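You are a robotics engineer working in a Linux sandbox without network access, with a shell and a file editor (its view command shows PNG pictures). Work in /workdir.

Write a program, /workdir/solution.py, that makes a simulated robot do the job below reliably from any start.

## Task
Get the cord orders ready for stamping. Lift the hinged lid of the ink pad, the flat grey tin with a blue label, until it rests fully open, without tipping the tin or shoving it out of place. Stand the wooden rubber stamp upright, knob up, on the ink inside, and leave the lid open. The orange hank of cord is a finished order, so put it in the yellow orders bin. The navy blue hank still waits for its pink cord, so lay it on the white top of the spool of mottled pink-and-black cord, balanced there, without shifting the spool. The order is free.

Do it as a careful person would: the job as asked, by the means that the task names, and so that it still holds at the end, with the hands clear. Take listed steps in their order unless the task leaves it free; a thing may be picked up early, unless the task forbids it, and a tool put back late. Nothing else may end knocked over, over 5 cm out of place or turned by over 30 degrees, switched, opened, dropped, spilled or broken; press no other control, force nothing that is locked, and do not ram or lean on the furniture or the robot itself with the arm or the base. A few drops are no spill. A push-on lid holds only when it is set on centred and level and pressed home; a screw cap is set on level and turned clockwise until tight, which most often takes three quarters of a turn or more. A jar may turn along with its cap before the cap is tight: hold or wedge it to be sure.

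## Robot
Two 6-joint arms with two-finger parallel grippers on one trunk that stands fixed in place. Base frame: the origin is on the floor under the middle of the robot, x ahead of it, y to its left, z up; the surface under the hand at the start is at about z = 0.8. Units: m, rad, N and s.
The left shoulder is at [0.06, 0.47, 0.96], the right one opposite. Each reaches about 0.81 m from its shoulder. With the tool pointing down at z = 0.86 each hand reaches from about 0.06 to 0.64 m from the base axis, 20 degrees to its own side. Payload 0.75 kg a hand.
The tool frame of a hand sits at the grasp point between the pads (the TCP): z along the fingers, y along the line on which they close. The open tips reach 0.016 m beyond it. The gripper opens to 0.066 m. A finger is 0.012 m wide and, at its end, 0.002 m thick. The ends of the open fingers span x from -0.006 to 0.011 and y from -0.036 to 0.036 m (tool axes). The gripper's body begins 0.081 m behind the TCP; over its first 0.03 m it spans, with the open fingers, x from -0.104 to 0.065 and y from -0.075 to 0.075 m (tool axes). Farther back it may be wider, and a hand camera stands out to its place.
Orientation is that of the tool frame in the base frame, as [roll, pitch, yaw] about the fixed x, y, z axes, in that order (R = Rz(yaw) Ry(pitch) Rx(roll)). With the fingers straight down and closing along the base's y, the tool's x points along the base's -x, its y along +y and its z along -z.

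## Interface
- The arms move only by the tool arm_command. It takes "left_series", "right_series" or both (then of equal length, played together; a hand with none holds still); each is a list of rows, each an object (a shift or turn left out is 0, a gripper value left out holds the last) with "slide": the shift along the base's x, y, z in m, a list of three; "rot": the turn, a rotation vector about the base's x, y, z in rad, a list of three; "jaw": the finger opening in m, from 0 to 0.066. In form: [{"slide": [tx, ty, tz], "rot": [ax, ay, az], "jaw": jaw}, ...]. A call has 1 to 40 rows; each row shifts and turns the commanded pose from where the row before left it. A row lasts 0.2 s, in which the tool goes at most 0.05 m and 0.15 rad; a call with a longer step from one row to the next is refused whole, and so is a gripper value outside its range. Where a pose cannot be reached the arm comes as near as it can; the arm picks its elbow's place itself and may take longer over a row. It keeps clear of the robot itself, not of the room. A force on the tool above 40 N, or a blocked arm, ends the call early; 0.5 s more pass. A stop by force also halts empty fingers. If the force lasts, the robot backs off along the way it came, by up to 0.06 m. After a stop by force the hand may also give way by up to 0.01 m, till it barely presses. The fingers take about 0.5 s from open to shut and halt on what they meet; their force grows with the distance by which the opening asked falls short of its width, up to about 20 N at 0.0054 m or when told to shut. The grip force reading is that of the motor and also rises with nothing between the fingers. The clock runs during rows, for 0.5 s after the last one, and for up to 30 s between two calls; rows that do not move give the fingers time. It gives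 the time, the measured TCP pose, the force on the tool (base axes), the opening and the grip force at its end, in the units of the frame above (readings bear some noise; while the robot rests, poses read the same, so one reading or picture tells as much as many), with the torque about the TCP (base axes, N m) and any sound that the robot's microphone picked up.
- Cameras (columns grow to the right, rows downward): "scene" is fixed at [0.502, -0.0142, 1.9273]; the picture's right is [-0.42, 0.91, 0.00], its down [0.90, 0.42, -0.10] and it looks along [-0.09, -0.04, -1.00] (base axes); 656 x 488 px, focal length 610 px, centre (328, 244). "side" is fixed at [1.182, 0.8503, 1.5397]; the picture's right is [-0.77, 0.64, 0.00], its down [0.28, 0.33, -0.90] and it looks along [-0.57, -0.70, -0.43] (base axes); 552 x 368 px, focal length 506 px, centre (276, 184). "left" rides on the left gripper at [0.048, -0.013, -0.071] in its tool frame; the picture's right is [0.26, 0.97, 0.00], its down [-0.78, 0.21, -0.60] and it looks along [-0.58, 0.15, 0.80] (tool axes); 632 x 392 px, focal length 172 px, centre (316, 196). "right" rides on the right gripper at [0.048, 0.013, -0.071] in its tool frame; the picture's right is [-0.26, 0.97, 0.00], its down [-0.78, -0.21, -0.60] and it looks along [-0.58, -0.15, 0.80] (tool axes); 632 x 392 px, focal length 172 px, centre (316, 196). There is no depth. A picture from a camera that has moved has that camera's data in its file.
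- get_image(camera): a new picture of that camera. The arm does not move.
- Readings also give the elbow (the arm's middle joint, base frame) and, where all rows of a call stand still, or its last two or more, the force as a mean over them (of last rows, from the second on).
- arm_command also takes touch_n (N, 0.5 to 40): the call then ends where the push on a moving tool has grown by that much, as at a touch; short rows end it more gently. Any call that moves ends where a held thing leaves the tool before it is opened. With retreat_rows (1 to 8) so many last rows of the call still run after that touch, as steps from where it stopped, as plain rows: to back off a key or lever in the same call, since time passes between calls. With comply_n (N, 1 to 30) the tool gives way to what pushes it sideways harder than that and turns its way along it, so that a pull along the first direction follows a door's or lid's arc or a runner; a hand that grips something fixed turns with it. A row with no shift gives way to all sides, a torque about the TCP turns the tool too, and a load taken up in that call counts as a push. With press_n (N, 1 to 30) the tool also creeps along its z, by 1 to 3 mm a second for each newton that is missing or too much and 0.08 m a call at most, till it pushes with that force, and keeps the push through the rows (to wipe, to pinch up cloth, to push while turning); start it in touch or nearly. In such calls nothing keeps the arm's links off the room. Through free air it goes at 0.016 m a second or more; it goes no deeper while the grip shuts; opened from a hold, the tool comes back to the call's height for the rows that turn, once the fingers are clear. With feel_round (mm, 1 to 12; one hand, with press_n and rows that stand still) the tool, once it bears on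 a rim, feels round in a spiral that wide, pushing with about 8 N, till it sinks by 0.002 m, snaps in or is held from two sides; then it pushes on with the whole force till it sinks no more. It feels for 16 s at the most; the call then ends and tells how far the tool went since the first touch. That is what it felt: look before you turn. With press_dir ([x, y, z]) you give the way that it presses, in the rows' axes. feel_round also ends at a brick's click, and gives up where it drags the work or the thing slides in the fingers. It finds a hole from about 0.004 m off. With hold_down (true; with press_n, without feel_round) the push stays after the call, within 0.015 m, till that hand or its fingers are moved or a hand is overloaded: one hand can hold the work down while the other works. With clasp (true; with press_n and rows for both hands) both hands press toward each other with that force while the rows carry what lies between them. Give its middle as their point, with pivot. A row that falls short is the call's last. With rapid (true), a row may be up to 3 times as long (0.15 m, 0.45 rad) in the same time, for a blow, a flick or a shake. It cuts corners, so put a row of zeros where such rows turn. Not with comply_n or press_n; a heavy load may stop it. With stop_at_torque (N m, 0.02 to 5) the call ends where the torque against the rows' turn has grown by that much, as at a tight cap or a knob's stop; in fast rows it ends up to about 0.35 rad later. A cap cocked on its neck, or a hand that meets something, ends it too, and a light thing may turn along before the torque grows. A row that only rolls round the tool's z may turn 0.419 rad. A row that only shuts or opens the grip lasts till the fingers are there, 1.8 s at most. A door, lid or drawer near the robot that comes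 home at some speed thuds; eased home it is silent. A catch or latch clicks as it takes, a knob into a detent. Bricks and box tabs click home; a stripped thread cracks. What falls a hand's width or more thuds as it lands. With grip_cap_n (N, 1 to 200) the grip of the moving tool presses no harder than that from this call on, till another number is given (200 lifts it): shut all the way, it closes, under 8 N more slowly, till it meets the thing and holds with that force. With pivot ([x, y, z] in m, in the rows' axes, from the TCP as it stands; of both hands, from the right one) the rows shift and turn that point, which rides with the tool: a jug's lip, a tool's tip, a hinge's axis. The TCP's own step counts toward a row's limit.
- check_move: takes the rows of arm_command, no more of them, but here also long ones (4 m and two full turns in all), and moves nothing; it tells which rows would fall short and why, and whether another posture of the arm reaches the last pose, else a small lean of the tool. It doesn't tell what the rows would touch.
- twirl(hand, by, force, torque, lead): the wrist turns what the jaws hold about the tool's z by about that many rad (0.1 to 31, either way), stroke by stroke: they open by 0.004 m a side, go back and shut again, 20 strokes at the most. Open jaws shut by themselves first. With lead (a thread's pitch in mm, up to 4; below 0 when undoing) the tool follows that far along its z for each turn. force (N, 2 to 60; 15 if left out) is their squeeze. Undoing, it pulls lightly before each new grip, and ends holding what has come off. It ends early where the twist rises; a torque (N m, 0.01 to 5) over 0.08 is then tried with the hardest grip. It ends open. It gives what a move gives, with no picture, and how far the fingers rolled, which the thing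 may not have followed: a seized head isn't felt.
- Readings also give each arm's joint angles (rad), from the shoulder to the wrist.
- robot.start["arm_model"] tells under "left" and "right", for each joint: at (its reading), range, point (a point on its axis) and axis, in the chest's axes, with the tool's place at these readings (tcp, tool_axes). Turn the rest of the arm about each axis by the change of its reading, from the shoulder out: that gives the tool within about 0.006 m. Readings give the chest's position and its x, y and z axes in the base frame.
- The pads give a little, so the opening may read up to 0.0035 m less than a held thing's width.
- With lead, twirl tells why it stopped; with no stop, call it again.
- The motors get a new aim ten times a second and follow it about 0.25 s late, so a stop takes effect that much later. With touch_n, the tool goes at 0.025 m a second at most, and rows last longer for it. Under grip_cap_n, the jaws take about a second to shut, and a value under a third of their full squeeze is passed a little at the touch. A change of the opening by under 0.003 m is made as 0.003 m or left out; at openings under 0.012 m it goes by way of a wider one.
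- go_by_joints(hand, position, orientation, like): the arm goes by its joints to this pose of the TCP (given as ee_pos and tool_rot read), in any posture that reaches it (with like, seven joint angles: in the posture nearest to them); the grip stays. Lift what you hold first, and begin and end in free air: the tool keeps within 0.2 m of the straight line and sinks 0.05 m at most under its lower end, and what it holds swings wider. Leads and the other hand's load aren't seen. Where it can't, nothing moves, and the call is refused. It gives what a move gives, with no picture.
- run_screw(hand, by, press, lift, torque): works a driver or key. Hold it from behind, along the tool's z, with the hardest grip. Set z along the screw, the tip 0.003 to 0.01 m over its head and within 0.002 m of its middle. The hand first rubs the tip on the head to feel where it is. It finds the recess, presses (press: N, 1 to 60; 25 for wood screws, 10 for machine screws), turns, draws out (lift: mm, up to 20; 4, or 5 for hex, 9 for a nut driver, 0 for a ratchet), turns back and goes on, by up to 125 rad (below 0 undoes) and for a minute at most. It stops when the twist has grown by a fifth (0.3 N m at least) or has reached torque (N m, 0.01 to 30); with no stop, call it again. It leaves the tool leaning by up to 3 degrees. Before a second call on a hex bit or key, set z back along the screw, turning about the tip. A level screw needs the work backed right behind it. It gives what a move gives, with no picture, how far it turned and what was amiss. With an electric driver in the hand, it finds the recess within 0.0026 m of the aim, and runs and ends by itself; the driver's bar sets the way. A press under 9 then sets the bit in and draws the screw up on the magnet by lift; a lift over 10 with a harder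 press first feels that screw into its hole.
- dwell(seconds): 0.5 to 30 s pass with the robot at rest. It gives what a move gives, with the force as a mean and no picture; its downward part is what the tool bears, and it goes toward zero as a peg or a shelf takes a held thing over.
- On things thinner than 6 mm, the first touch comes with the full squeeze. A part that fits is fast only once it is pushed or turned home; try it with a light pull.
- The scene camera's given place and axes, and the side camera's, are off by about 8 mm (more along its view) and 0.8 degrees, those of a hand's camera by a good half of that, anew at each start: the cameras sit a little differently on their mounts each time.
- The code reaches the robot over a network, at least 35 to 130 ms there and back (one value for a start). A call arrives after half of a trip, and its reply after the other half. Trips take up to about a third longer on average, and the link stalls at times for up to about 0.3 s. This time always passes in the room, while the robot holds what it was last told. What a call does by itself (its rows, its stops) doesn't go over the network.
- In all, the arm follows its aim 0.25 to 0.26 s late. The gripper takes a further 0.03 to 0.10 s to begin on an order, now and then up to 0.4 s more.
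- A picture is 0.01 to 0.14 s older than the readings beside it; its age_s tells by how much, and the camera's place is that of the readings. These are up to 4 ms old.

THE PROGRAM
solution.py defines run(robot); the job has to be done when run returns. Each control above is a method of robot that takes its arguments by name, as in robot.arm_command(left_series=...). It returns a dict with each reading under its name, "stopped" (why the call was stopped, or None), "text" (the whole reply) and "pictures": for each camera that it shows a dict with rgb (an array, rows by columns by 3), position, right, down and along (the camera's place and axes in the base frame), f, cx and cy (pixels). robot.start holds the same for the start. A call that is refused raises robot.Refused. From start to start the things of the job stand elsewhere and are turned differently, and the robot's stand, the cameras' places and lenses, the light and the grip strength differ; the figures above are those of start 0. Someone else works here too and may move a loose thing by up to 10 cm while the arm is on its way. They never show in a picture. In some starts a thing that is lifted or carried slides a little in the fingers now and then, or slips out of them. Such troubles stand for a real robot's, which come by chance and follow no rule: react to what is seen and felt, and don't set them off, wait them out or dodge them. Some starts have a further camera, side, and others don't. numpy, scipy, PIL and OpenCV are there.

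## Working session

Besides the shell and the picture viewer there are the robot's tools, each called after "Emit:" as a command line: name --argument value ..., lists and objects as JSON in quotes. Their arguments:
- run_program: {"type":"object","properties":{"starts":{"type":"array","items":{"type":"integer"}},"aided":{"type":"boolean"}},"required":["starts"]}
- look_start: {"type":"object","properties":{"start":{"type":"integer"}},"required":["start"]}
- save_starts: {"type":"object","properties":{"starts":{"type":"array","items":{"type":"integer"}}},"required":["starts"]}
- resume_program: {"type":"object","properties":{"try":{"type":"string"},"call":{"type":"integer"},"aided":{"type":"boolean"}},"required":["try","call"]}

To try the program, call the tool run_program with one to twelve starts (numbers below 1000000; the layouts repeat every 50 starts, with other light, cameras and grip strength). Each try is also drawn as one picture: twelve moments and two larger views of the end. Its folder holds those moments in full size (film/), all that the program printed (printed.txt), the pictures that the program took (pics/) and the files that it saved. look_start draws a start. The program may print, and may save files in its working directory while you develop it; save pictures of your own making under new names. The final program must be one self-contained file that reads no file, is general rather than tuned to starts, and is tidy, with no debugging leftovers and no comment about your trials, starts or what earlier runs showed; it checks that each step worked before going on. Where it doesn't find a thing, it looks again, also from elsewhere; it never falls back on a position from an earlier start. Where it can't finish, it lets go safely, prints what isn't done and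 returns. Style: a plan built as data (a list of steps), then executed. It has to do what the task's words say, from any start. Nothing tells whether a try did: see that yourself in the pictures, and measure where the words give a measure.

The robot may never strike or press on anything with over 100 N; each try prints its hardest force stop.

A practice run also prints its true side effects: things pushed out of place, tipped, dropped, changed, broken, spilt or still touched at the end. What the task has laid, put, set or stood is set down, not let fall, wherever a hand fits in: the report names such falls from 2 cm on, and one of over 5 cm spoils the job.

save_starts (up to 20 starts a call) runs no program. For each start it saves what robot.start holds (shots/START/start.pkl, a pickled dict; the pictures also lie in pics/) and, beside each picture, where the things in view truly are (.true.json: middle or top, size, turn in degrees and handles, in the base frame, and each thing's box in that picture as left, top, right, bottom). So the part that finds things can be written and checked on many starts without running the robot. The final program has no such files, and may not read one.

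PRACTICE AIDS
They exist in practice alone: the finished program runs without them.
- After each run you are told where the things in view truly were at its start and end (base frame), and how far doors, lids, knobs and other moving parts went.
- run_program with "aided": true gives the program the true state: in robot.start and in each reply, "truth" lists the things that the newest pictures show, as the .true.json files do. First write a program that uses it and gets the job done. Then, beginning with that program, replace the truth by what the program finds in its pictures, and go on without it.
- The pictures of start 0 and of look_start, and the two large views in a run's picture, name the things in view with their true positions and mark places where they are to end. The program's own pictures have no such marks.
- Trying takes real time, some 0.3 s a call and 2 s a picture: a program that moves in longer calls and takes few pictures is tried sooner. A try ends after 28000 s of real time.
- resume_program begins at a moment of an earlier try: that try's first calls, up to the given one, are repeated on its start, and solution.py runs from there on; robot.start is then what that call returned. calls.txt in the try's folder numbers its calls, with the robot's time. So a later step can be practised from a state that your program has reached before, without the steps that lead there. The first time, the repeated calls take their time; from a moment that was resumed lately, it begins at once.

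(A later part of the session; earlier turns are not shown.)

```bash
cd /workdir && sed -n 561,1130p solution.py
```

```text
def places_in_bin(bin_, grasp):
    """Poses for a hank along the bin, as low as the hand, which is wider than the bin, can bring it."""
    yaw, x, y, roll, pitch = grid(np.add.outer([0, 180], [0, -15, 15]).ravel() * DEG,
                                  [0, -0.02, 0.02, -0.036, 0.036], [0, -0.01, 0.01, -0.02, 0.02],
                                  np.array([0, -7, 7]) * DEG, np.arange(-24, 25, 6) * DEG)
    rot = about(2, yaw) @ about(1, pitch) @ about(0, roll)
    dip = 0.055 * np.abs(pitch)
    pos = np.stack([x, y, BIN_FLOOR + HANK_RADIUS + dip], 1) - HANK_RADIUS * rot[..., 2]
    hand = hand_points(IN_BIN.jaw)
    hand = grasp.pos + hand[(hand[:, 2] < -0.03) & (hand[:, 2] > -0.1)] @ grasp.rot.T
    hand = pos[:, None] + hand @ np.swapaxes(rot, 1, 2)
    over_wall = np.abs((np.abs(hand[..., :2]) - BIN_HALF).max(-1)) < 0.0105
    gap = np.maximum(np.where(over_wall, BIN_RIM + 0.0045 - hand[..., 2], 0).max(1), 0)
    cost = 2.5 * ((gap + dip) / 0.02) ** 2 + 60 * gap + 10 * np.abs(x) + np.abs(roll)
    cost[gap + dip >= 0.046] = np.inf
    return Poses(bin_.place(pos + gap[:, None] * UP), bin_.rot @ rot, cost)


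def places_over_bin(bin_, grasp):
    """Poses from which a hank sinks into a bin that is too far off for the hand to dip into it."""
    yaw, x, y, z, roll, pitch = grid(np.arange(0, 360, 15) * DEG, [0, -0.036, 0.036], [0, -0.03, 0.03],
                                     np.arange(0.045, 0.14, 0.015), np.radians([0, -25, 25]), np.radians([0, -15, 15]))
    pos, rot = np.stack([x, y, z], 1), about(2, yaw) @ about(1, pitch) @ about(0, roll)
    hank = pos[:, None] + shape_points('hank') @ np.swapaxes(rot, 1, 2)
    inside = (np.abs(hank[..., :2]) < BIN_HALF - 0.012).all((1, 2))
    return Poses(bin_.place(pos), bin_.rot @ rot, 120 * z + np.abs(roll) + 4 * np.abs(pitch))[inside]


def places_on_spool(spool, grasp):
    yaw = np.arange(0, 360, 10) * DEG
    return Poses(np.tile(spool.place(SPOOL_TOP * UP), (len(yaw), 1)), about(2, yaw), np.zeros(len(yaw)))


def places_on_ink(tin, grasp):
    yaw = np.add.outer([0, 180], [0, -10, 10]).ravel() * DEG
    return Poses(np.tile(tin.place(PAD_MIDDLE), (len(yaw), 1)), tin.rot @ about(2, yaw), 4 * np.abs(wrap(yaw, np.pi)))


def over(pos, rot, height):
    """The place from which the tool comes down on a pose: above it, and drawn back if it leans."""
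    return pos + height * UP - 0.03 * (rot[..., 2] * [1, 1, 0])


@dataclass
class Carry:
    """One arm's grasp of a thing (tool in the thing's frame) and the tool's pose for putting it down."""
    cost: float = np.inf
    arm: Linkage = None
    grasp: Poses = None
    put: Poses = None
    load: np.ndarray = None
    goal: 'Goal' = None
    jaw: float = PICK_JAW


def unlike(rot, like):
    return 0 if like is None else np.minimum(6 * np.linalg.norm(rot - like, axis=(1, 2)), 1.5)


def held_points(kind, grasp):
    return (shape_points(kind) - grasp.pos) @ grasp.rot


def plan_put(arm, things, name, grasp, goal, like=None):
    """The best of the goal's places for a thing held by this grasp, if possible with the tool's axes `like`."""
    places = goal.places(things.get(goal.target), grasp)
    pos, rot = places.pos + apply(places.rot, grasp.pos), places.rot @ grasp.rot
    load = held_points(things[name].kind, grasp)
    beside, everything = solids_of(things, name, goal.support), solids_of(things, name)
    under = things[goal.support].solids() if goal.support else ()
    cost = places.cost + unlike(rot, like)
    for weight, spot, solids in ((0.6, pos, beside), (0.3, pos + 0.5 * goal.hover * UP, beside),
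                                 (0.3, over(pos, rot, goal.hover), everything)):
        live = np.isfinite(cost)
        axes = rot[live] if spot is pos else arm.within_reach(spot[live], rot[live])
        cost[live] += weight * arm.cost(spot[live], axes, solids, goal.jaw, load, under)
    best = cost.argmin()
    return Poses(pos[best], rot[best], cost[best]), load


def plan_carry(arm, things, name, goal, jaw=PICK_JAW, like=None):
    """The best pair of grasp and place for this arm, if possible with the tool's axes `like` at the grasp."""
    thing = things[name]
    grasps = stamp_grasps(thing, jaw) if thing.kind == 'stamp' else hank_grasps(jaw)
    pos, rot = thing.place(grasps.pos), thing.rot @ grasps.rot
    grasps.cost += unlike(rot, like)
    for weight, spot in ((0.6, pos), (0.3, pos + 0.03 * UP), (0.2, over(pos, rot, PICK_HOVER))):
        grasps.cost += weight * arm.cost(spot, rot, solids_of(things, name), jaw, handled=thing.solids())
    eye = over(pos, rot, PICK_HOVER) + apply(rot, [0.048, 0, -0.071])
    sight = eye[:, None] + np.linspace(0.1, 0.9, 9)[:, None] * (thing.pos + 0.015 * UP - eye)[:, None]
    grasps.cost += 3 * ramp(clearance(sight, solids_of(things, name)), 0.02, 0)
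    if thing.fall != UPRIGHT:  # seen end on, its distance cannot be told
        grasps.cost += 5 * ramp(unit(eye - thing.pos) @ thing.rot[:, 2], 0.5, 0.75)
    best = Carry()
    for tried, index in enumerate(np.argsort(grasps.cost)):
        if grasps.cost[index] >= best.cost or tried >= goal.patience * (1 if best.arm else 3):
            break
        put, load = plan_put(arm, things, name, grasps[index], goal)
        swing = np.abs(arm.joints(put.pos, put.rot) - arm.joints(pos[index], rot[index]))[3:].sum()
        cost = grasps.cost[index] + put.cost + 0.1 * swing
        if cost < best.cost:
            best = Carry(cost, arm, grasps[index], put, load, goal, jaw)
    return best


def best_carry(arms, things, name, goal):
    """Where the thing lies too close to another for an easy grasp, one with a narrow jaw is weighed as well."""
    carries = [plan_carry(arm, things, name, goal) for arm in arms]
    if not any(carry.arm and carry.grasp.cost < 5 for carry in carries):
        narrow = (plan_carry(arm, things, name, goal, NARROW_JAW) for arm in arms)
        carries += [replace(carry, cost=carry.cost + 2) for carry in narrow]
    return min(carries, key=lambda carry: carry.cost)


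@dataclass
class Goal:
    """Where a thing is to go: its candidate poses, what it comes to rest on, and how the hand gets there."""
    target: str
    places: callable
    support: str = None
    hover: float = 0.045
    jaw: float = 0.056
    press: float = 0.012
    patience: int = 250
    aside: float = 0.0
    doubt: float = 0.025


IN_BIN = Goal('bin', places_in_bin, hover=0.125, jaw=0.03, press=0, patience=60, doubt=0.015)
OVER_BIN = replace(IN_BIN, places=places_over_bin, hover=0.09, jaw=0.04)
ON_SPOOL = Goal('pink', places_on_spool, 'pink', hover=0.055, aside=0.03)
ON_INK = Goal('tin', places_on_ink, 'tin', jaw=0.05)


def table_goal(places):
    return Goal(None, lambda *_: places, patience=60)


def free_spots(takers, things, name):
    """The best dozen pairs of an arm and a clear spot of the table at which that arm takes a thing with ease."""
    x, y = grid(np.arange(0.33, 0.46, 0.03), np.arange(-0.24, 0.33, 0.04))
    spots = np.stack([x, y, np.full(len(x), TABLE)], 1)
    free = np.min([solid.distance(spots + height * UP) for solid in solids_of(things, name) for height in (0, 0.08)], 0)
    stops = [(abs(norm(spot - arm.shoulder) - 0.5) / 3 + norm(spot - things[name].pos) / 8 - min(room, 0.13), arm, spot)
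             for arm in takers for spot, room in zip(spots, free) if room > 0.075]
    return [stop[1:] for stop in sorted(stops, key=lambda stop: stop[0])[:12]]


def plan_relay(arms, things, name, goal, later):
    """A carry to a free spot from which an arm can take the thing on to its goal, as things stand `later`."""
    thing, carries, dead_ends = things[name], [Carry()], 0
    takers = [arm for arm in arms if not goal.target or norm(later[goal.target].pos - arm.shoulder) < 0.76]
    fall, turns = (UPRIGHT, [0, -0.7, 0.7]) if goal.target else (thing.fall, np.arange(0, 360, 45) * DEG)
    for taker, spot in free_spots(takers, later, name):
        for yaw in heading_of(spot - taker.shoulder) + turns:
            there = Thing(thing.kind, spot + STAMP_RESTS[fall] * UP, yaw, fall=fall)
            flips = about(2, [0, np.pi] if fall == UPRIGHT else [0])
            places = Poses(np.tile(there.pos, (len(flips), 1)), flips @ there.rot, np.zeros(len(flips)))
            carry = best_carry(arms, things, name, table_goal(places))
            if carry.arm:
                onward = plan_carry(taker, {**later, name: there}, name, goal)
                carries += [replace(carry, cost=carry.cost + onward.cost)] * bool(onward.arm)
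                dead_ends += not onward.arm
        if len(carries) > 4 or dead_ends > 3 * len(turns):
            break
    return min(carries, key=lambda carry: carry.cost)


def plan_righting(arms, things):
    """A carry that stands the fallen stamp on a free spot or, if it lies too awkwardly for that, lays it elsewhere."""
    spots = np.reshape([spot for _, spot in free_spots(arms, things, 'stamp')], (-1, 3))
    rank, yaw = grid(np.arange(len(spots)), np.arange(0, 360, 30) * DEG)
    goal = table_goal(Poses(spots[rank], about(2, yaw), 0.1 * rank))
    carry = best_carry(arms, things, 'stamp', goal)
    if carry.cost > 6:
        carry = min(carry, plan_relay(arms, things, 'stamp', goal, things), key=lambda carry: carry.cost)
    return carry


# ---------------------------------------------------------------- pictures, and fitting outlines to them

def sample(image, uv):
    return ndi.map_coordinates(image, [uv[..., 1], uv[..., 0]], order=1, mode='nearest')


def best_of(finds):
    return max(finds, key=lambda found: found[0], default=(0, None))


def orthonormal(rot):
    u, _, v = np.linalg.svd(rot)
    return u @ v


class View:
    """A picture with its camera. `free` marks the pixels that the robot's own fingers and load leave in sight."""

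    def __init__(self, picture):
        self.rgb = picture['rgb'].astype(np.float32)
        self.pos = np.array(picture['position'], float)
        self.rot = orthonormal(np.array([picture['right'], picture['down'], picture['along']], float).T)
        self.focal, self.centre = picture['f'], np.array([picture['cx'], picture['cy']]) - 0.5
        self.free = np.pad(np.ones(np.array(self.rgb.shape[:2]) - 6, np.float32), 3)
        self.tones = {}

    def pixels(self, local):
        return self.centre + self.focal * local[..., :2] / np.maximum(local[..., 2:], 0.004)

    def project(self, points):
        return self.pixels((points - self.pos) @ self.rot)

    def hit(self, uv, height):
        """Where the rays through these pixels meet a level plane."""
        ray = np.concatenate([(uv - self.centre) / self.focal, np.ones(np.shape(uv)[:-1] + (1,))], -1) @ self.rot.T
        return self.pos + ray * (height - self.pos[2]) / ray[..., 2:]

    def tone(self, name):
        """A grey picture in which things of the named colour are darker than their surroundings."""
        if not self.tones:
            red, green, blue = np.moveaxis(ndi.gaussian_filter(self.rgb, (0.7, 0.7, 0)), 2, 0)
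            scale = 255 / (red + green + blue + 60)
            self.tones = dict(dark=green, black=np.maximum.reduce([red, green, blue]), white=-blue,
                              blue=(red - blue) * scale, wood=(blue - red) * scale * 2,
                              orange=(green + 0.3 * blue - 1.3 * red) * scale, yellow=(blue - green) * scale)
        return self.tones[name]


@dataclass
class Outline:
    """Convex parts whose joint silhouette shows in a tone, and parts that may hide some of it."""
    tone: str
    parts: list
    hidden_by: list = field(default_factory=list)
    shown: bool = True


def trace(outline, project, spacing):
    """Samples along the silhouette, as mixes of the parts' corners, and their outward normals in the picture."""
    hulls = []
    for part in outline.parts + outline.hidden_by:
        uv = project(part)
        order = cv2.convexHull(uv.astype(np.float32), returnPoints=False).ravel()
        side = np.roll(uv[order], -1, 0) - uv[order]
        length = norm(side) + 1e-9
        hulls.append((order, uv[order], side, length, side[:, ::-1] * [1, -1] / length[:, None]))
    first = np.cumsum([0] + [len(part) for part in outline.parts])
    mixes, normals = [], []
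    for k, (order, corners, side, length, normal) in enumerate(hulls[:len(outline.parts)]):
        ends = np.cumsum(length)
        along = np.arange(spacing / 2, ends[-1], max(spacing, ends[-1] / 300))
        i = np.searchsorted(ends, along)
        share = 1 - (ends[i] - along) / length[i]
        uv = corners[i] + share[:, None] * side[i]
        seen = np.ones(len(uv), bool)
        for _, others, _, _, facing in hulls[:k] + hulls[k + 1:]:
            seen &= (uv @ facing.T - (others * facing).sum(1)).max(1) > 0.3
        mix = np.zeros((len(uv), first[-1]))
        mix[np.arange(len(uv)), first[k] + order[i]] = 1 - share
        mix[np.arange(len(uv)), first[k] + np.roll(order, -1)[i]] += share
        mixes.append(mix[seen])
        normals.append(normal[i][seen])
    return np.vstack(mixes), np.vstack(normals)


def find_edges(image, uv, normals, reach):
    """How far along each normal the picture brightens most, and by how much."""
    steps = np.arange(-reach - 1, reach + 1.01, 0.5)
    profile = sample(image, uv[:, None] + steps[:, None] * normals[:, None])
    rise = profile[:, 2:] - profile[:, :-2]
    k, rows = np.clip(rise.argmax(1), 1, len(steps) - 4), np.arange(len(uv))
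    before, peak, after = rise[rows, k - 1], rise[rows, k], rise[rows, k + 1]
    between = np.clip(0.25 * (before - after) / np.minimum(before - 2 * peak + after, -1e-6), -0.5, 0.5)
    return steps[k + 1] + between, peak


class Fit:
    """Fits outlines to a view. The state is the camera's shift and turn about a pivot, and a lid's angle.

    `model(angle, eye)` gives the outlines in the frame of `thing`, as seen from `eye`.
    """

    def __init__(self, view, model, thing, pivot, spacing=4):
        self.view, self.model, self.thing, self.pivot, self.spacing = view, model, thing, pivot, spacing

    def camera(self, state):
        swing = turn(state[3:6])
        pos = self.pivot + state[:3] + swing @ (self.view.pos - self.pivot)
        return self.thing.local(pos), self.thing.rot.T @ swing @ self.view.rot

    def samples(self, state):
        """For each outline: its tone, its samples as a function of the state, and their normals."""
        eye, axes = self.camera(state)
        found = []
        for outline, opened in zip(self.model(state[6], eye), self.model(state[6] + 0.001, eye)):
            if outline.shown:
                mix, normals = trace(outline, lambda points: self.view.pixels((points - eye) @ axes), self.spacing)
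                points = mix @ np.vstack(outline.parts)
                rates = (mix @ np.vstack(opened.parts) - points) / 0.001
                found.append((self.view.tone(outline.tone), points, rates, normals))
        return found

    def search(self, state, radius, step, width, plenty=30):
        """The level shift within `radius` that gives the outlines the most contrast: (contrast, state)."""
< truncated lines 305-310 >
...t)[:, None]) @ axes)
            outer, inner = uv + width * normals, uv - max(width - 0.7, width / 2) * normals
            free = sample(self.view.free, outer) * sample(self.view.free, inner)
            total = total + (np.tanh((sample(image, outer) - sample(image, inner)) / plenty) * free).sum(1)
            seen = seen + (free + 0.06).sum(1)
        score = total / seen - 0.08 * (x ** 2 + y ** 2) / (radius + step) ** 2
        return score.max(), state + np.r_[shifts[score.argmax()], np.zeros(4)]

    def refine(self, state, mean, spread, reaches):
        """Robust fit to the nearest edges: the state, the outline's share that matches, and its length in sight."""
        for reach in reaches:
            images, points, rates, normals = zip(*self.samples(state))
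            eye, axes = self.camera(state)
            uv = [self.view.pixels((p - eye) @ axes) for p in points]
            offset, strength = np.hstack([find_edges(*args, reach) for args in zip(images, uv, normals)])
            points, rates, normals, uv = map(np.vstack, (points, rates, normals, uv))
            seen = np.minimum(*(sample(self.view.free, uv + s * reach * normals) for s in (-0.7, 0.7))) > 0.99
            trust, angle = np.clip(strength / 6 - 0.25, 0, 1) * seen, state[6]

            def miss(trial):
                eye, axes = self.camera(trial)
                moved = self.view.pixels((points + (trial[6] - angle) * rates - eye) @ axes) - uv
                return (moved * normals).sum(1) - offset

            for _ in range(3):
                error = miss(state)
                slope = np.stack([(miss(state + d * 1e-3) - error) * 1e3 for d in np.diag(spread)], 1)
                weight = 2 * trust / (1 + (3 * error / reach) ** 2) / max(reach / 2, 1) ** 2
                hessian = slope.T @ (slope * weight[:, None]) + np.eye(7)
                state = state - spread * np.linalg.solve(hessian, slope.T @ (weight * error) + (state - mean) / spread)
        matched = (np.abs(miss(state)) < reach / 2) & (trust > 0.3)
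        return state, matched.sum() / max(seen.sum(), 1), seen.sum() * self.spacing

    def settle(self, state, mean, spread, radius):
        """The best of the fits begun from several heights, tilts, lid angles and places along the thing's length."""
        nudges = np.diag([0, 0, 0.007, 0.07, 0.07, 0, 0.4])[[2, 3, 4, 6] if spread[6] > 0.1 else [2, 3, 4]]
        starts = [self.search(state + nudge, radius, 0.003, 5)[1] for nudge in (0, *nudges, *-nudges)]
        starts += [starts[0] + np.r_[self.thing.rot[:, 0] * way * radius, np.zeros(4)] for way in (-1.2, 1.2)]
        return max((self.refine(start, mean, spread, (16, 12, 8, 5, 3, 2, 2)) for start in starts),
                   key=lambda fit: self.search(fit[0], 0, 1, 1.5)[0] - 0.005 * (((fit[0] - mean) / spread) ** 2).sum())


def box(x0, x1, y0, y1, z0, z1):
    return np.vstack([rectangle(x0, x1, y0, y1, z)[:4] for z in (z0, z1)])


def rings(profile, count=24):
    """Points of a turned shape about the z axis, from (height, radius) pairs."""
    angle = np.arange(count) * 2 * np.pi / count
    return np.vstack([np.stack([r * np.cos(angle), r * np.sin(angle), np.full(count, z)], 1) for z, r in profile])


def tin_model(angle, eye):
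    base = box(-0.0545, 0.0545, -0.036, 0.0345, 0, 0.0125)
    barrel = box(-0.039, 0.039, 0.034, 0.038, 0.015, 0.019)
    lid, tab, label = (on_lid(part, angle) for part in (
        box(-0.0545, 0.0545, -0.037, 0.0348, 0.0143, 0.0208), box(-0.015, 0.015, -0.0474, -0.037, 0.0185, 0.0203),
        rectangle(-0.0358, 0.0358, -0.0169, 0.0143, 0.0212)[:4]))
    ink = rectangle(-0.0501, 0.0501, -0.0319, 0.0306, 0.0131)[:4]
    facing = unit(on_lid(eye, -angle) - LID_TOP * UP)[2]
    return [Outline('dark', [base, barrel, lid, tab]), Outline('blue', [label], shown=facing > 0.15),
            Outline('blue', [ink], [lid], shown=angle > 0.3)]


def hank_model(tone):
    end = np.array([(0.0195, 0.0088), (0.046, 0.0138), (0.06, 0.0124), (HANK_HALF, 0.007)])
    parts = [rings(profile, 12)[:, [2, 0, 1]] + HANK_RADIUS * UP
             for profile in ([(-0.0195, 0.0125), (0.0195, 0.0125)], end, end * [-1, 1])]
    return lambda angle, eye: [Outline(tone, parts)]


def stamp_model(angle, eye):
    neck = rings([(0.016, 0.0092), (0.037, 0.0068)], 12)
    knob = rings([(0.037, 0.0068), (0.056, 0.0149), (0.064, 0.0158), (0.071, 0.0138), (0.0765, 0.007)], 16)
    return [Outline('wood', [box(-0.031, 0.031, -0.0152, 0.0152, 0.0005, 0.016), neck, knob])]


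def bin_model(angle, eye):
    """Two high sides, and between them a tub whose front (+x) is low."""
    edges = (0.1163, 0.0742, BIN_RIM), (0.11, 0.0711, 0)
    side = np.vstack([rectangle(-x, x, y - 0.006, y, z)[:4] for x, y, z in edges])
    tub = np.array([[-0.1163, 0.072, BIN_RIM], [-0.11, 0.069, 0], [0.11, 0.069, 0], [0.1186, 0.072, 0.0605]])
    return [Outline('yellow', [side, side * [1, -1, 1], np.vstack([tub, tub * [1, -1, 1]])])]


def spool_model(angle, eye):
    return [Outline('white', [rings([(SPOOL_TOP, 0.0455)], 32)]), Outline('dark', [rings([(SPOOL_TOP, 0.0173)], 16)])]


MODELS = dict(tin=tin_model, stamp=stamp_model, orange=hank_model('orange'), navy=hank_model('blue'), bin=bin_model,
              pink=spool_model)


def finger_model(angle, eye):
    """The ends of the open fingers in the tool's frame; the rest of them only hides."""
    ends = [np.array([[0.0078, 0, 0.016], [-0.0016, 0, 0.016], [0.0078, 0.0026, 0.016], [-0.0141, 0.0033, -0.02],
                      [0.0134, 0.013, -0.01]]) + [0, JAW / 2, 0]]
    return [Outline('black', ends + [ends[0] * [1, -1, 1]], finger_bodies(JAW, root=True))]


def finger_bodies(jaw, root=False):
    """Convex hulls of the two fingers, whole or only their root."""
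    tip = [[0.009, 0, 0.017], [-0.003, 0, 0.017], [0.009, 0.004, 0.017]]
    waist = [[0.0134, 0.013, -0.009], [-0.0141, 0.0033, -0.019]]
    back = [[-0.024, 0.005, -0.045], [0.02, 0.005, -0.045], [0.019, 0.036, -0.038], [0.02, 0.044, -0.05],
            [0.02, 0.044, -0.062], [-0.024, 0.044, -0.062], [-0.026, 0.003, -0.09], [0.018, 0.003, -0.07]]
    body = np.array((waist if root else tip) + back) + [0, jaw / 2, 0]
    return [body, body * [1, -1, 1]]


def hand_camera_mount(picture, hand):
    """How well the open fingertips are matched, and from that where the camera really sits in the tool's frame."""
    side = 1 if hand == 'left' else -1
    view = View(picture)
    view.pos = np.array([0.048, -0.013 * side, -0.071])
    view.rot = orthonormal(np.array([[0.256 * side, 0.9667, 0], [-0.7757, 0.2055 * side, -0.5968],
                                     [-0.5769, 0.1527 * side, 0.8024]]).T)
    fit = Fit(view, finger_model, Thing('hand', np.zeros(3)), view.pos, spacing=2.5)
    depths = np.arange(-0.012, 0.0121, 0.002)
    _, state = best_of(fit.search(np.r_[0, 0, z, 0, 0, 0, 0], 0.0105, 0.0015, 2.5, 120) for z in depths)
    state, match, _ = fit.refine(state, 0, np.array([0.004] * 3 + [0.003] * 3 + [1]), (4, 3, 2, 1.5))
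    return match + fit.search(state, 0, 1, 1.5, 120)[0], fit.camera(state)


# ---------------------------------------------------------------- finding the things

AREA = np.array([[0.2, -0.46], [0.71, 0.54]])
LEAST_MATCH = dict(tin=0.55, bin=0.4, stamp=0.5, orange=0.55, navy=0.5)


def colours(view):
    """Log ratios of red to green and of green to blue, and the log brightness, all against the table's own."""
    x, y = grid(np.arange(0.3, 0.62, 0.01), np.arange(-0.3, 0.4, 0.01))
    uv = view.project(np.stack([x, y, np.full(len(x), TABLE)], 1))
    table = np.stack([sample(view.rgb[..., c], uv) for c in range(3)], 1)[sample(view.free, uv) > 0.99]
    pale = table[table.min(1) > 0.6 * table.max(1)]
    white = np.median(pale, 0) if len(pale) else np.full(3, 160)
    logs = np.log(ndi.gaussian_filter(view.rgb, (0.7, 0.7, 0)) / white + 0.05)
    return logs[..., 0] - logs[..., 1], logs[..., 1] - logs[..., 2], logs.max(2)


def likenesses(view):
    """For each colour of the job, how like it each pixel is, from 0 to 1."""
    red, yellow, bright = colours(view)
    pale = ndi.binary_opening((np.abs(red) < 0.15) & (np.abs(yellow) < 0.3) & (bright > -0.45), iterations=4)
    patches, table = ndi.label(pale)[0], np.zeros(pale.shape, np.uint8)
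    pale &= np.bincount(patches.ravel())[patches] > 0.02 * pale.sum()
    if pale.any():
        cv2.fillConvexPoly(table, cv2.convexHull(cv2.findNonZero(pale.astype(np.uint8))), 1)
    vivid = ndi.maximum_filter(ramp(yellow, 0.65, 0.95), 7)
    overexposed = ramp(view.rgb[..., 0], 170, 255) ** 2
    fine, coarse = (ndi.gaussian_filter(view.rgb[..., 1], sigma) for sigma in (0.6, 1.7))
    strands = ramp(ndi.median_filter(ndi.gaussian_filter(np.abs(fine - coarse) / (coarse + 25), 1), 7), 0.014, 0.03)
    orange = ramp(yellow + 0.4 * overexposed, 0.6, 1.0) * ramp(red + 0.35 * overexposed, 0.25, 0.52)
    return dict(table=table,
                orange=orange * strands,
                navy=ramp(yellow, -0.2, -0.45) * ramp(red, -0.33, -0.2),
                ink=ramp(yellow, -0.3, -0.6) * ramp(red, 0.0, -0.25),
                bin=ramp(yellow, 0.45, 0.85),
                wood=ramp(red + yellow, 0.05, 0.3) * ramp(bright, -1.0, -0.3) * (1 - vivid) * table,
                black=ramp(bright, -0.3, -1.2))


def candidates(view, likeness, half, height, count, gap=2):
    """The level poses (score, place, yaw) at which a box of this size stands out most from all its sides."""
    cell, size = 0.0025, 460
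    inner, strip = 2 * np.round(np.divide(half, cell)).astype(int) + 1, 5
    found = []
    for yaw in np.arange(0, 180, 7.5 if half[0] > half[1] else 180) * DEG:
        axes = about(2, yaw)[:, :2] * cell
        corner = np.r_[AREA.mean(0), height] - axes @ [size / 2, size / 2]
        to_camera = view.rot.T @ np.column_stack([axes, corner - view.pos])
        to_pixels = np.vstack([view.focal * to_camera[:2] + np.outer(view.centre, to_camera[2]), to_camera[2]])
        plan = cv2.warpPerspective((likeness * view.free).astype(np.float32), to_pixels, (size, size),
                                   flags=cv2.WARP_INVERSE_MAP + cv2.INTER_LINEAR)
        sides = [np.roll(cv2.blur(plan, shape), sign * ((inner[axis] + strip) // 2 + gap), 1 - axis)
                 for axis, shape in enumerate([(strip, int(inner[1])), (int(inner[0]), strip)]) for sign in (-1, 1)]
        score = cv2.blur(plan, tuple(inner.tolist())) - 0.5 * (np.mean(sides, 0) + np.max(sides, 0))
        rows, columns = np.nonzero((score > 0.1) & (score == cv2.dilate(score, np.ones((15, 15)))))
        for value, place in zip(score[rows, columns], corner + np.column_stack([columns, rows]) @ axes.T):
            if (AREA[0] < place[:2]).all() and (place[:2] < AREA[1]).all():
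                found.append((value, place, yaw))
    best = []
    for entry in sorted(found, key=lambda entry: -entry[0]):
        if all(norm(entry[1] - other[1]) > 0.04 for other in best):
            best.append(entry)
    return best[:count]


def best_fit(view, model, guesses, radius, keep=3):
    """Of guessed poses, the one whose outline matches the picture best once fitted, and that match."""
    def worth(found):
        """The farther a lid has swung past upright, the more of the picture it explains."""
        angle = found[1][6]
        return found[0] * (1 + 0.35 * ramp(angle, 75 * DEG, LID_OPEN) + 0.02 * (angle < SHUT))

    fits = [Fit(view, model, thing, thing.pos, spacing=2.5) for thing in guesses]
    tried = [(*fit.search(np.r_[np.zeros(6), fit.thing.lid], radius, 0.002, 1.8), fit) for fit in fits]
    fitted = []
    for _, state, fit in sorted(tried, key=worth)[-keep:]:
        spread = np.array([0.01, 0.01, 0.001, 0.001, 0.001, 0.15, 0.2 if state[6] else 0.0001])
        state, _, _ = fit.refine(state, state, spread, (4, 3, 2, 2))
        fitted.append((*fit.search(state, 0, 1, 1.5), fit))
    if not fitted:
        return 0, None
    match, state, fit = max(fitted, key=worth)
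    pos = fit.pivot - turn(-state[3:6]) @ state[:3] * [1, 1, 0]
    return match, replace(fit.thing, pos=pos, yaw=fit.thing.yaw - state[5], lid=state[6] if state[6] > SHUT else 0.0)


def on_table(place):
    return np.r_[place[:2], TABLE]


def find_tin(view, like, heading=None):
    """From above, a lid that is ajar looks much like a shut one turned round; a `heading` known before settles that."""
    patches = ('ink', (0.035, 0.014), 2), ('ink', (0.05, 0.03), 1), ('black', (0.053, 0.035), 1)
    spots = [spot for colour, half, count in patches
             for spot in candidates(view, like[colour], half, TABLE + 0.02, count)]
    guesses = [Thing('tin', on_table(place), yaw + flip, lid * DEG) for _, place, yaw in spots for flip in (0, np.pi)
               for lid in (128, 112, 95, 80, 65, 50, 35, 20, 0) if heading is None or np.cos(yaw + flip - heading) > 0]
    over_table = copy.copy(view)
    over_table.free = view.free * like['table']
    return best_fit(over_table, tin_model, guesses, 0.034, 5)


def find_bin(view, like):
    guesses = [Thing('bin', on_table(place), yaw + off * DEG) for _, place, yaw in
               candidates(view, like['bin'], BIN_HALF, TABLE + BIN_RIM, 1) for off in (-6, 0, 6, 174, 180, 186)]
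    return best_fit(view, bin_model, guesses, 0.026)


def find_hank(view, like, name, foot=TABLE):
    """A hank is narrower when it lies on its side, so the colour along it counts as much as its outline."""
    spine = polyline([[-0.055, 0, 0.02], [0.055, 0, 0.02]], 0.004)
    fits = [best_fit(view, MODELS[name], [Thing('hank', np.r_[place[:2], foot], yaw)], 0.008)
            for _, place, yaw in candidates(view, like[name], (0.062, 0.01), foot + HANK_RADIUS, 3)]
    return best_of(((match + sample(like[name], view.project(hank.place(spine))).mean()) / 2, hank)
                   for match, hank in fits)


def find_stamp(view, like, foot=TABLE):
    """The stamp stands or, after a slip, lies on a side; its bare wood is then seen some way up from its foot."""
    def guesses(place, fall, way_up):
        for yaw in np.arange(0, 180 if fall == UPRIGHT else 360, 15) * DEG:
            stamp = Thing('stamp', np.r_[place[:2], foot + STAMP_RESTS[fall]], yaw, fall=fall)
            yield replace(stamp, pos=stamp.pos - way_up * stamp.rot[:, 2] * [1, 1, 0])

    finds = []
    for colour, place, _ in candidates(view, like['wood'], (0.027, 0.014), foot + 0.03, 5):
        for fall, way_up in zip(STAMP_RESTS, (0, 0.046, 0.026)):
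            match, stamp = best_fit(view, stamp_model, guesses(place, fall, way_up), 0.02)
            finds.append((0.7 * match + 0.3 * colour, stamp))
    return best_of(finds)


def find_spools(view, like):
    """Spools are told by the round black hole in their white top."""
    holes = candidates(view, like['black'], (0.01, 0.01), TABLE + SPOOL_TOP, 8, gap=4)
    fits = [best_fit(view, lambda *at: spool_model(*at)[1:], [Thing('spool', on_table(place))], 0.006)
            for _, place, _ in holes]
```

```bash
cd /workdir && sed -n 1131,1460p solution.py
```

```text
    return [spool for match, spool in fits if match > 0.8]


def seen_on(view, thing, support, height, half):
    """Whether the camera sees the thing's middle in front of this much of the support's top."""
    middle = view.project(thing.pos + 0.015 * UP)
    return (np.abs(support.local(view.hit(middle, TABLE + height + 0.015))[:2]) < half).all()


def find_things(view, like, spools, tin_heading):
    """The things of the job that the view shows, by name. A hank may lie on a spool, the stamp may stand on the tin."""
    found = dict(tin=find_tin(view, like, tin_heading), bin=find_bin(view, like), stamp=find_stamp(view, like))
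    tin, stamp = found['tin'][1], found['stamp'][1]
    if tin and stamp and seen_on(view, stamp, tin, INK_TOP, (0.055, 0.038)):
        found['stamp'] = find_stamp(view, like, TABLE + INK_TOP)
    if tin:
        corners = view.project(tin.place(box(-0.05, 0.05, -0.032, 0.032, 0.013, 0.02)))
        ink = cv2.convexHull(corners.round().astype(np.int32))
        like = {**like, 'navy': cv2.fillConvexPoly(like['navy'].copy(), ink, 0)}
    for name in ('orange', 'navy'):
        found[name] = _, hank = find_hank(view, like, name)
        if hank and any(seen_on(view, hank, spool, SPOOL_TOP, SPOOL_RADIUS) for spool in spools):
            found[name] = find_hank(view, like, name, TABLE + SPOOL_TOP)
    return {name: thing for name, (match, thing) in found.items() if match > LEAST_MATCH[name]}


def pinkness(view, spool):
    """How much the side of the spool that faces the camera looks like mottled pink-and-black cord, from 0 to 1."""
    toward = view.pos - spool.pos
    angle, height = grid(heading_of(toward) + np.linspace(-0.7, 0.7, 25), np.linspace(0.02, 0.07, 25))
    uv = view.project(spool.place(np.stack([0.037 * np.cos(angle), 0.037 * np.sin(angle), height], 1)))
    red, yellow, bright = (sample(channel, uv[sample(view.free, uv) > 0.99]) for channel in colours(view))
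    pink = (red > 0.18) & (red < 0.9) & (np.abs(yellow) < 0.6 * red)
    return pink.sum() / len(uv) * ramp(bright.std(), 0.1, 0.18) if pink.any() else 0.0


# ---------------------------------------------------------------- moving an arm

class Link:
    """The robot's interface, and its latest readings."""

    def __init__(self, robot):
        self.robot, self.reading = robot, robot.start

    def command(self, hand, rows, **options):
        try:
            self.reading = self.robot.arm_command(**{hand + '_series': rows}, **options)
        except self.robot.Refused as refusal:
            raise Setback(f'a move was refused: {refusal}') from refusal
        return self.reading['stopped']

    def picture(self, camera):
        return self.robot.get_image(camera=camera)['pictures'][camera]


class Arm(Linkage):
    """One arm. Its joints stick, so each is commanded ahead of its aim by its friction (`lead`)."""

    def __init__(self, link, hand):
        super().__init__(link.reading, hand)
        self.link, self.lead = link, np.zeros(6)
        self.berth = np.array([0.25, self.shoulder[1], 1.1])
        self.mounts = [hand_camera_mount(link.reading['pictures'][hand], hand)]

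    @property
    def mount(self):
        return max(self.mounts, key=lambda mount: mount[0])[1]

    @property
    def width(self):
        return self.link.reading[self.hand + '_grip_width']

    @property
    def q(self):
        reading = self.link.reading
        rot = Rotation.from_euler('xyz', reading[self.hand + '_tool_rot']).as_matrix()
        return self.inverse(np.array(reading[self.hand + '_ee_pos']), rot)

    @property
    def pose(self):
        return self.tool(self.q)

    @property
    def parked(self):
        return norm(self.pose[0] - self.berth) < 0.04

    def view(self, load=None):
        """A picture by the hand's camera, placed by the readings alone, with the fingers and the load masked."""
        view = View(self.link.picture(self.hand))
        view.pos, view.rot = self.mount
        for body in finger_bodies(self.width) + ([] if load is None else [load]):
            corners = np.clip(view.project(body), -3000, 3000).round().astype(np.int32)
            cv2.fillConvexPoly(view.free, cv2.convexHull(corners), 0)
        view.free = cv2.erode(view.free, np.ones((5, 5)))
        pos, rot = self.forward(self.q)
        view.pos, view.rot = pos + rot @ view.pos, rot @ view.rot
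        return view

    def camera(self):
        pos, rot = self.pose
        return pos + rot @ self.mount[0], rot @ self.mount[1]

    def friction(self, q):
        out = norm((self.links(q)[1] - self.shoulder)[:2])
        return np.array([0.003, 0.010 + 0.026 * out, 0.008, 0.002, 0.005, 0.003])

    def play(self, path, **options):
        """Goes through the postures. Says whether an asked-for touch ended the move; any other stop is a setback."""
        start = mark = self.q
        lead, poses = self.lead, [self.forward(start + self.lead)]
        for q in path:
            moving = np.abs(q - mark) > 0.0015
            lead, mark = np.where(moving, np.sign(q - mark) * self.friction(q), lead), np.where(moving, q, mark)
            poses.append(self.forward(q + lead))
        rows = []
        for (pos0, rot0), (pos1, rot1) in zip(poses, poses[1:]):
            slide, swing = pos1 - pos0, rotvec(rot1 @ rot0.T)
            count = int(max(norm(slide) / 0.049, norm(swing) / 0.148)) + 1
            rows += [dict(slide=(slide / count).tolist(), rot=(swing / count).tolist())] * count
        for first in range(0, len(rows), 40):
            stopped = self.link.command(self.hand, rows[first:first + 40], **options)
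            if stopped:
                self.lead = np.zeros(6)
                if 'touch_n' in options and 'as was asked' in stopped:
                    return True
                raise Setback(f'the {self.hand} arm stopped: {stopped}')
        now, limit = self.q, self.friction(self.q)
        self.lead = np.where((now - start) * np.sign(lead) > 0.004, lead, np.clip(lead + path[-1] - now, -limit, limit))
        return False

    def aim(self, pos, rot):
        q = self.joints(pos, self.within_reach(pos, rot, 0.592))
        return np.clip(q, self.limits[:, 0] + 0.03, self.limits[:, 1] - 0.03)

    def line(self, pos, rot, step=0.015, **options):
        pos0, rot0 = self.pose
        swing = rotvec(rot @ rot0.T)
        count = int(max(norm(pos - pos0) / step, norm(swing) / 0.08)) + 1
        share = np.arange(1, count + 1)[:, None] / count
        return self.play(self.aim(pos0 + share * (pos - pos0), turn(share * swing) @ rot0), **options)

    def reach(self, pos, rot, step=0.015, tolerance=0.002):
        """Goes straight to a pose and makes up what the joints fall short by."""
        for _ in range(4):
            self.line(pos, rot, step)
            step = min(step, 0.006)
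            if norm(self.pose[0] - pos) < tolerance:
                return
        if norm(self.pose[0] - pos) > 0.008:
            raise Setback(f'the {self.hand} arm stays {np.round(self.pose[0] - pos, 3)} off its aim')

    def travel(self, pos, rot, solids, load=None):
        """Goes to a pose by the joints, over the lowest of a few ways that keeps clear of the solids."""
        ends = [self.pose, (pos, self.within_reach(pos, rot))]
        solids = solids + [TABLETOP]
        options = []
        for level in (0, 0.9, 0.94, 0.98, 1.02, 1.06, 1.12):
            lifted = [(np.r_[p[:2], max(p[2], level)], r) for p, r in ends]
            stops = [self.q] + [self.aim(p, self.within_reach(p, r)) for p, r in lifted] + [self.aim(*ends[1])]
            pace = np.array([0.06, 0.06, 0.08, 0.1, 0.1, 0.13])
            path = polyline(np.array(stops) / pace, 1.0) * pace
            room = self.room(path, solids, self.width, load)
            options.append((min(room.min() - min(room[0], room[-1], 0.022), -0.002), -level, path))
        self.play(max(options, key=lambda option: option[:2])[2][1:])

    def touch_down(self, pos, rot, beyond, early=0.02):
        """Goes down to a pose, or by `beyond` farther, and says whether it met something that bears the hand.

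        The joints' friction can feel like a touch, so one that comes too soon is tried with two plain short steps.
        """
        for _ in range(8):
            if not self.line(pos - beyond * UP, rot, 0.004, touch_n=3.5):
                return False
            here = self.pose[0]
            if here[2] - pos[2] < 0.004:
                return True
            for _ in range(2):
                self.line(self.pose[0] + 0.004 * unit(pos - here), rot, 0.004)
            if here[2] - self.pose[0][2] < 0.0025:
                break
        if self.pose[0][2] - pos[2] > early:
            raise Setback(f'the {self.hand} hand met something on its way down')
        return True

    def back_off(self):
        pos, rot = self.pose
        if pos[2] < 0.98:
            pos = pos + 0.045 * unit(UP - rot[:, 2])
            self.line(pos, rot, 0.008)
            self.line(pos + 0.035 * UP, rot)

    def grip(self, jaw, **options):
        self.link.command(self.hand, [dict(jaw=jaw)], **options)


# ---------------------------------------------------------------- the job

LOOKOUTS = [np.array([x, y, TABLE]) for x, y in ((0.58, 0.05), (0.56, -0.2), (0.54, 0.28), (0.34, -0.12), (0.34, 0.2))]
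CLOSE = 0.016  # how far off a thing may be at a second look


@dataclass
class Held:
    """A thing in a hand: how it is carried, and the tool's pose and correction with which it was taken."""
    name: str
    plan: Carry
    home: Poses
    correction: tuple


class Job:
    """What the robot knows of the table, and what it can do there."""

    def __init__(self, robot):
        self.link = Link(robot)
        self.arms = [Arm(self.link, hand) for hand in HANDS]
        self.spools = {}    # remembered, since a hank may hide one; placed as by the scene camera
        self.in_scene = set()  # the spools that the scene camera has shown: those are forgotten once they are gone
        self.new_names = (f'spool {n}' for n in itertools.count(1))
        self.seen = {}      # all things, as the scene camera places them
        self.things = {}    # all things, as the arms' readings place them
        self.fixes = {}     # by name: a thing's place by the scene camera, and the offset that a hand's camera found
        self.headings = {}  # by name: a thing's heading, once a hand's camera has confirmed it
        self.glimpsed = {}  # things hidden from the scene camera that a hand's camera found
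        self.held = None
        self.tin_home = None  # where the tin stood when it was touched, until it is seen to be there still
        self.open_from = LID_OPEN - 3 * DEG  # the least reading of the lid by the scene camera that counts as open

    # ------------------------------------------------------------ looking

    def park(self):
        for arm in self.arms:
            if not arm.parked:
                arm.travel(arm.berth, DOWN, solids_of(self.things))
            if len(arm.mounts) < 2:
                arm.grip(JAW)
                arm.mounts.append(hand_camera_mount(self.link.picture(arm.hand), arm.hand))

    def name_spool(self, spool):
        """The name of the known spool at this place, or a new name."""
        known = (name for name, other in self.spools.items() if near(spool, other, 0.06))
        return next(itertools.chain(known, self.new_names))

    def survey(self):
        """Finds the things with the scene camera, and corrects them by the fixes on things that haven't moved."""
        view = View(self.link.picture('scene'))
        like = likenesses(view)
        spools = {self.name_spool(spool): spool for spool in find_spools(view, like)}
        self.spools.update(spools)
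        found = find_things(view, like, self.spools.values(), self.headings.get('tin'))
        for name in self.in_scene - set(spools):
            if name in self.spools and not any(near(self.spools[name], thing, 0.07) for thing in found.values()):
                del self.spools[name]
        self.in_scene |= set(spools)
        self.seen = {**found, **self.spools}
        self.fixes = {name: (pos, offset) for name, (pos, offset) in self.fixes.items()
                      if name in self.seen and norm(self.seen[name].pos - pos) < 0.006}
        offset = np.median([offset for _, offset in self.fixes.values()] or [np.zeros(3)], 0)
        self.glimpsed = {name: thing for name, thing in self.glimpsed.items() if name not in self.seen}
        self.things = {**copy.deepcopy(self.glimpsed),
                       **{name: replace(thing, pos=thing.pos + offset) for name, thing in self.seen.items()}}
        if self.tin_home and 'tin' in found and near(found['tin'], self.tin_home, 0.03):
            self.tin_home = None
        for arm in self.arms:
            arm.correct()

    def peer(self, spot, slant):
        """Brings the nearer hand's camera to look down on a spot of the table, with the hand at a slant."""
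        arm = min(self.arms, key=lambda arm: norm(spot - arm.shoulder))
        ahead = unit((spot - arm.shoulder) * [1, 1, 0])
        rot = about(2, heading_of(ahead)) @ about(1, -slant) @ DOWN
        arm.travel(spot - (0.02 + 0.125 * slant) * ahead + 0.24 * UP, rot, solids_of(self.things))
        return arm

    def search(self, names):
        """Looks with the hands' cameras for things that the scene camera doesn't show, first at their goal."""
        missing = set(names) - set(self.things)
        for spot in [on_table(self.things[name].pos) for name in names if name not in missing][-1:] + LOOKOUTS:
            view = self.peer(spot, 0).view()
            found = find_things(view, likenesses(view), self.spools.values(), self.headings.get('tin'))
            self.glimpsed.update({name: found[name] for name in missing & set(found)})
            missing -= set(found)
            if not missing:
                return
            self.park()
        raise Setback('not found: ' + ', '.join(missing))

    def locate(self, arm, name, view, radius, lid_doubt=None):
        """Fits a thing to a hand's view. Corrects the arm's height and lean, and all places, by it."""
        thing = self.things[name]
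        fit = Fit(view, MODELS.get(name, spool_model), thing, arm.forward(arm.q)[0])
        state = np.r_[0, 0, arm.rise, arm.twist, thing.lid]
        lid_doubt = lid_doubt or (0.08 if thing.lid else 0.005)
        spread = np.array([0.6 * radius, 0.6 * radius, 0.007, 0.045, 0.045, 0.06, lid_doubt])
        state, match, length = fit.settle(state, np.r_[np.zeros(6), thing.lid], spread, radius)
        if match < 0.45 or length < 60 or np.abs(state[3:6]).max() > 14 * DEG or abs(state[2]) > 0.025:
            raise Setback(f'the {name} is not where it was seen')
        arm.correct(state[2], state[3:6], under_way=True)
        for other in self.things.values():
            other.pos = other.pos - [state[0], state[1], 0]
        return state

    def look(self, arm, name, radius=0.03, lid_doubt=None):
        """Corrects by the empty hand's camera, and gives the angle of the thing's lid.

        A large shift may mean that the thing was moved: that takes a new survey.
        """
        self.glimpsed.pop(name, None)
        state = self.locate(arm, name, arm.view(), radius, lid_doubt)
        moved = np.hypot(*state[:2]) > 0.022 and name in self.seen and name not in self.fixes
        self.headings[name] = self.things[name].yaw
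        if name in self.seen:
            self.fixes[name] = self.seen[name].pos, (self.things[name].pos - self.seen[name].pos) * [1, 1, 0]
        if moved:
            raise Setback(f'the {name} may have been moved')
        return state[6]

    def pick_out_spool(self):
        """Looks at the spools within reach from the side, and names the one with pink-and-black cord."""
        scores, offsets, lookouts = {}, {}, list(LOOKOUTS[:3])
        while max(scores.values(), default=0) < 0.5:
            names = sorted(without(self.spools, *scores), key=lambda name: self.spools[name].pos[0])
            if not names and not lookouts:
                break
            arm = self.peer(self.things[names[0]].pos if names else lookouts.pop(0), 32 * DEG)
            view, offset = arm.view(), np.zeros(3)
            if names:
                scores[names[0]] = 0
                try:
                    self.locate(arm, names[0], view, 0.045)
```

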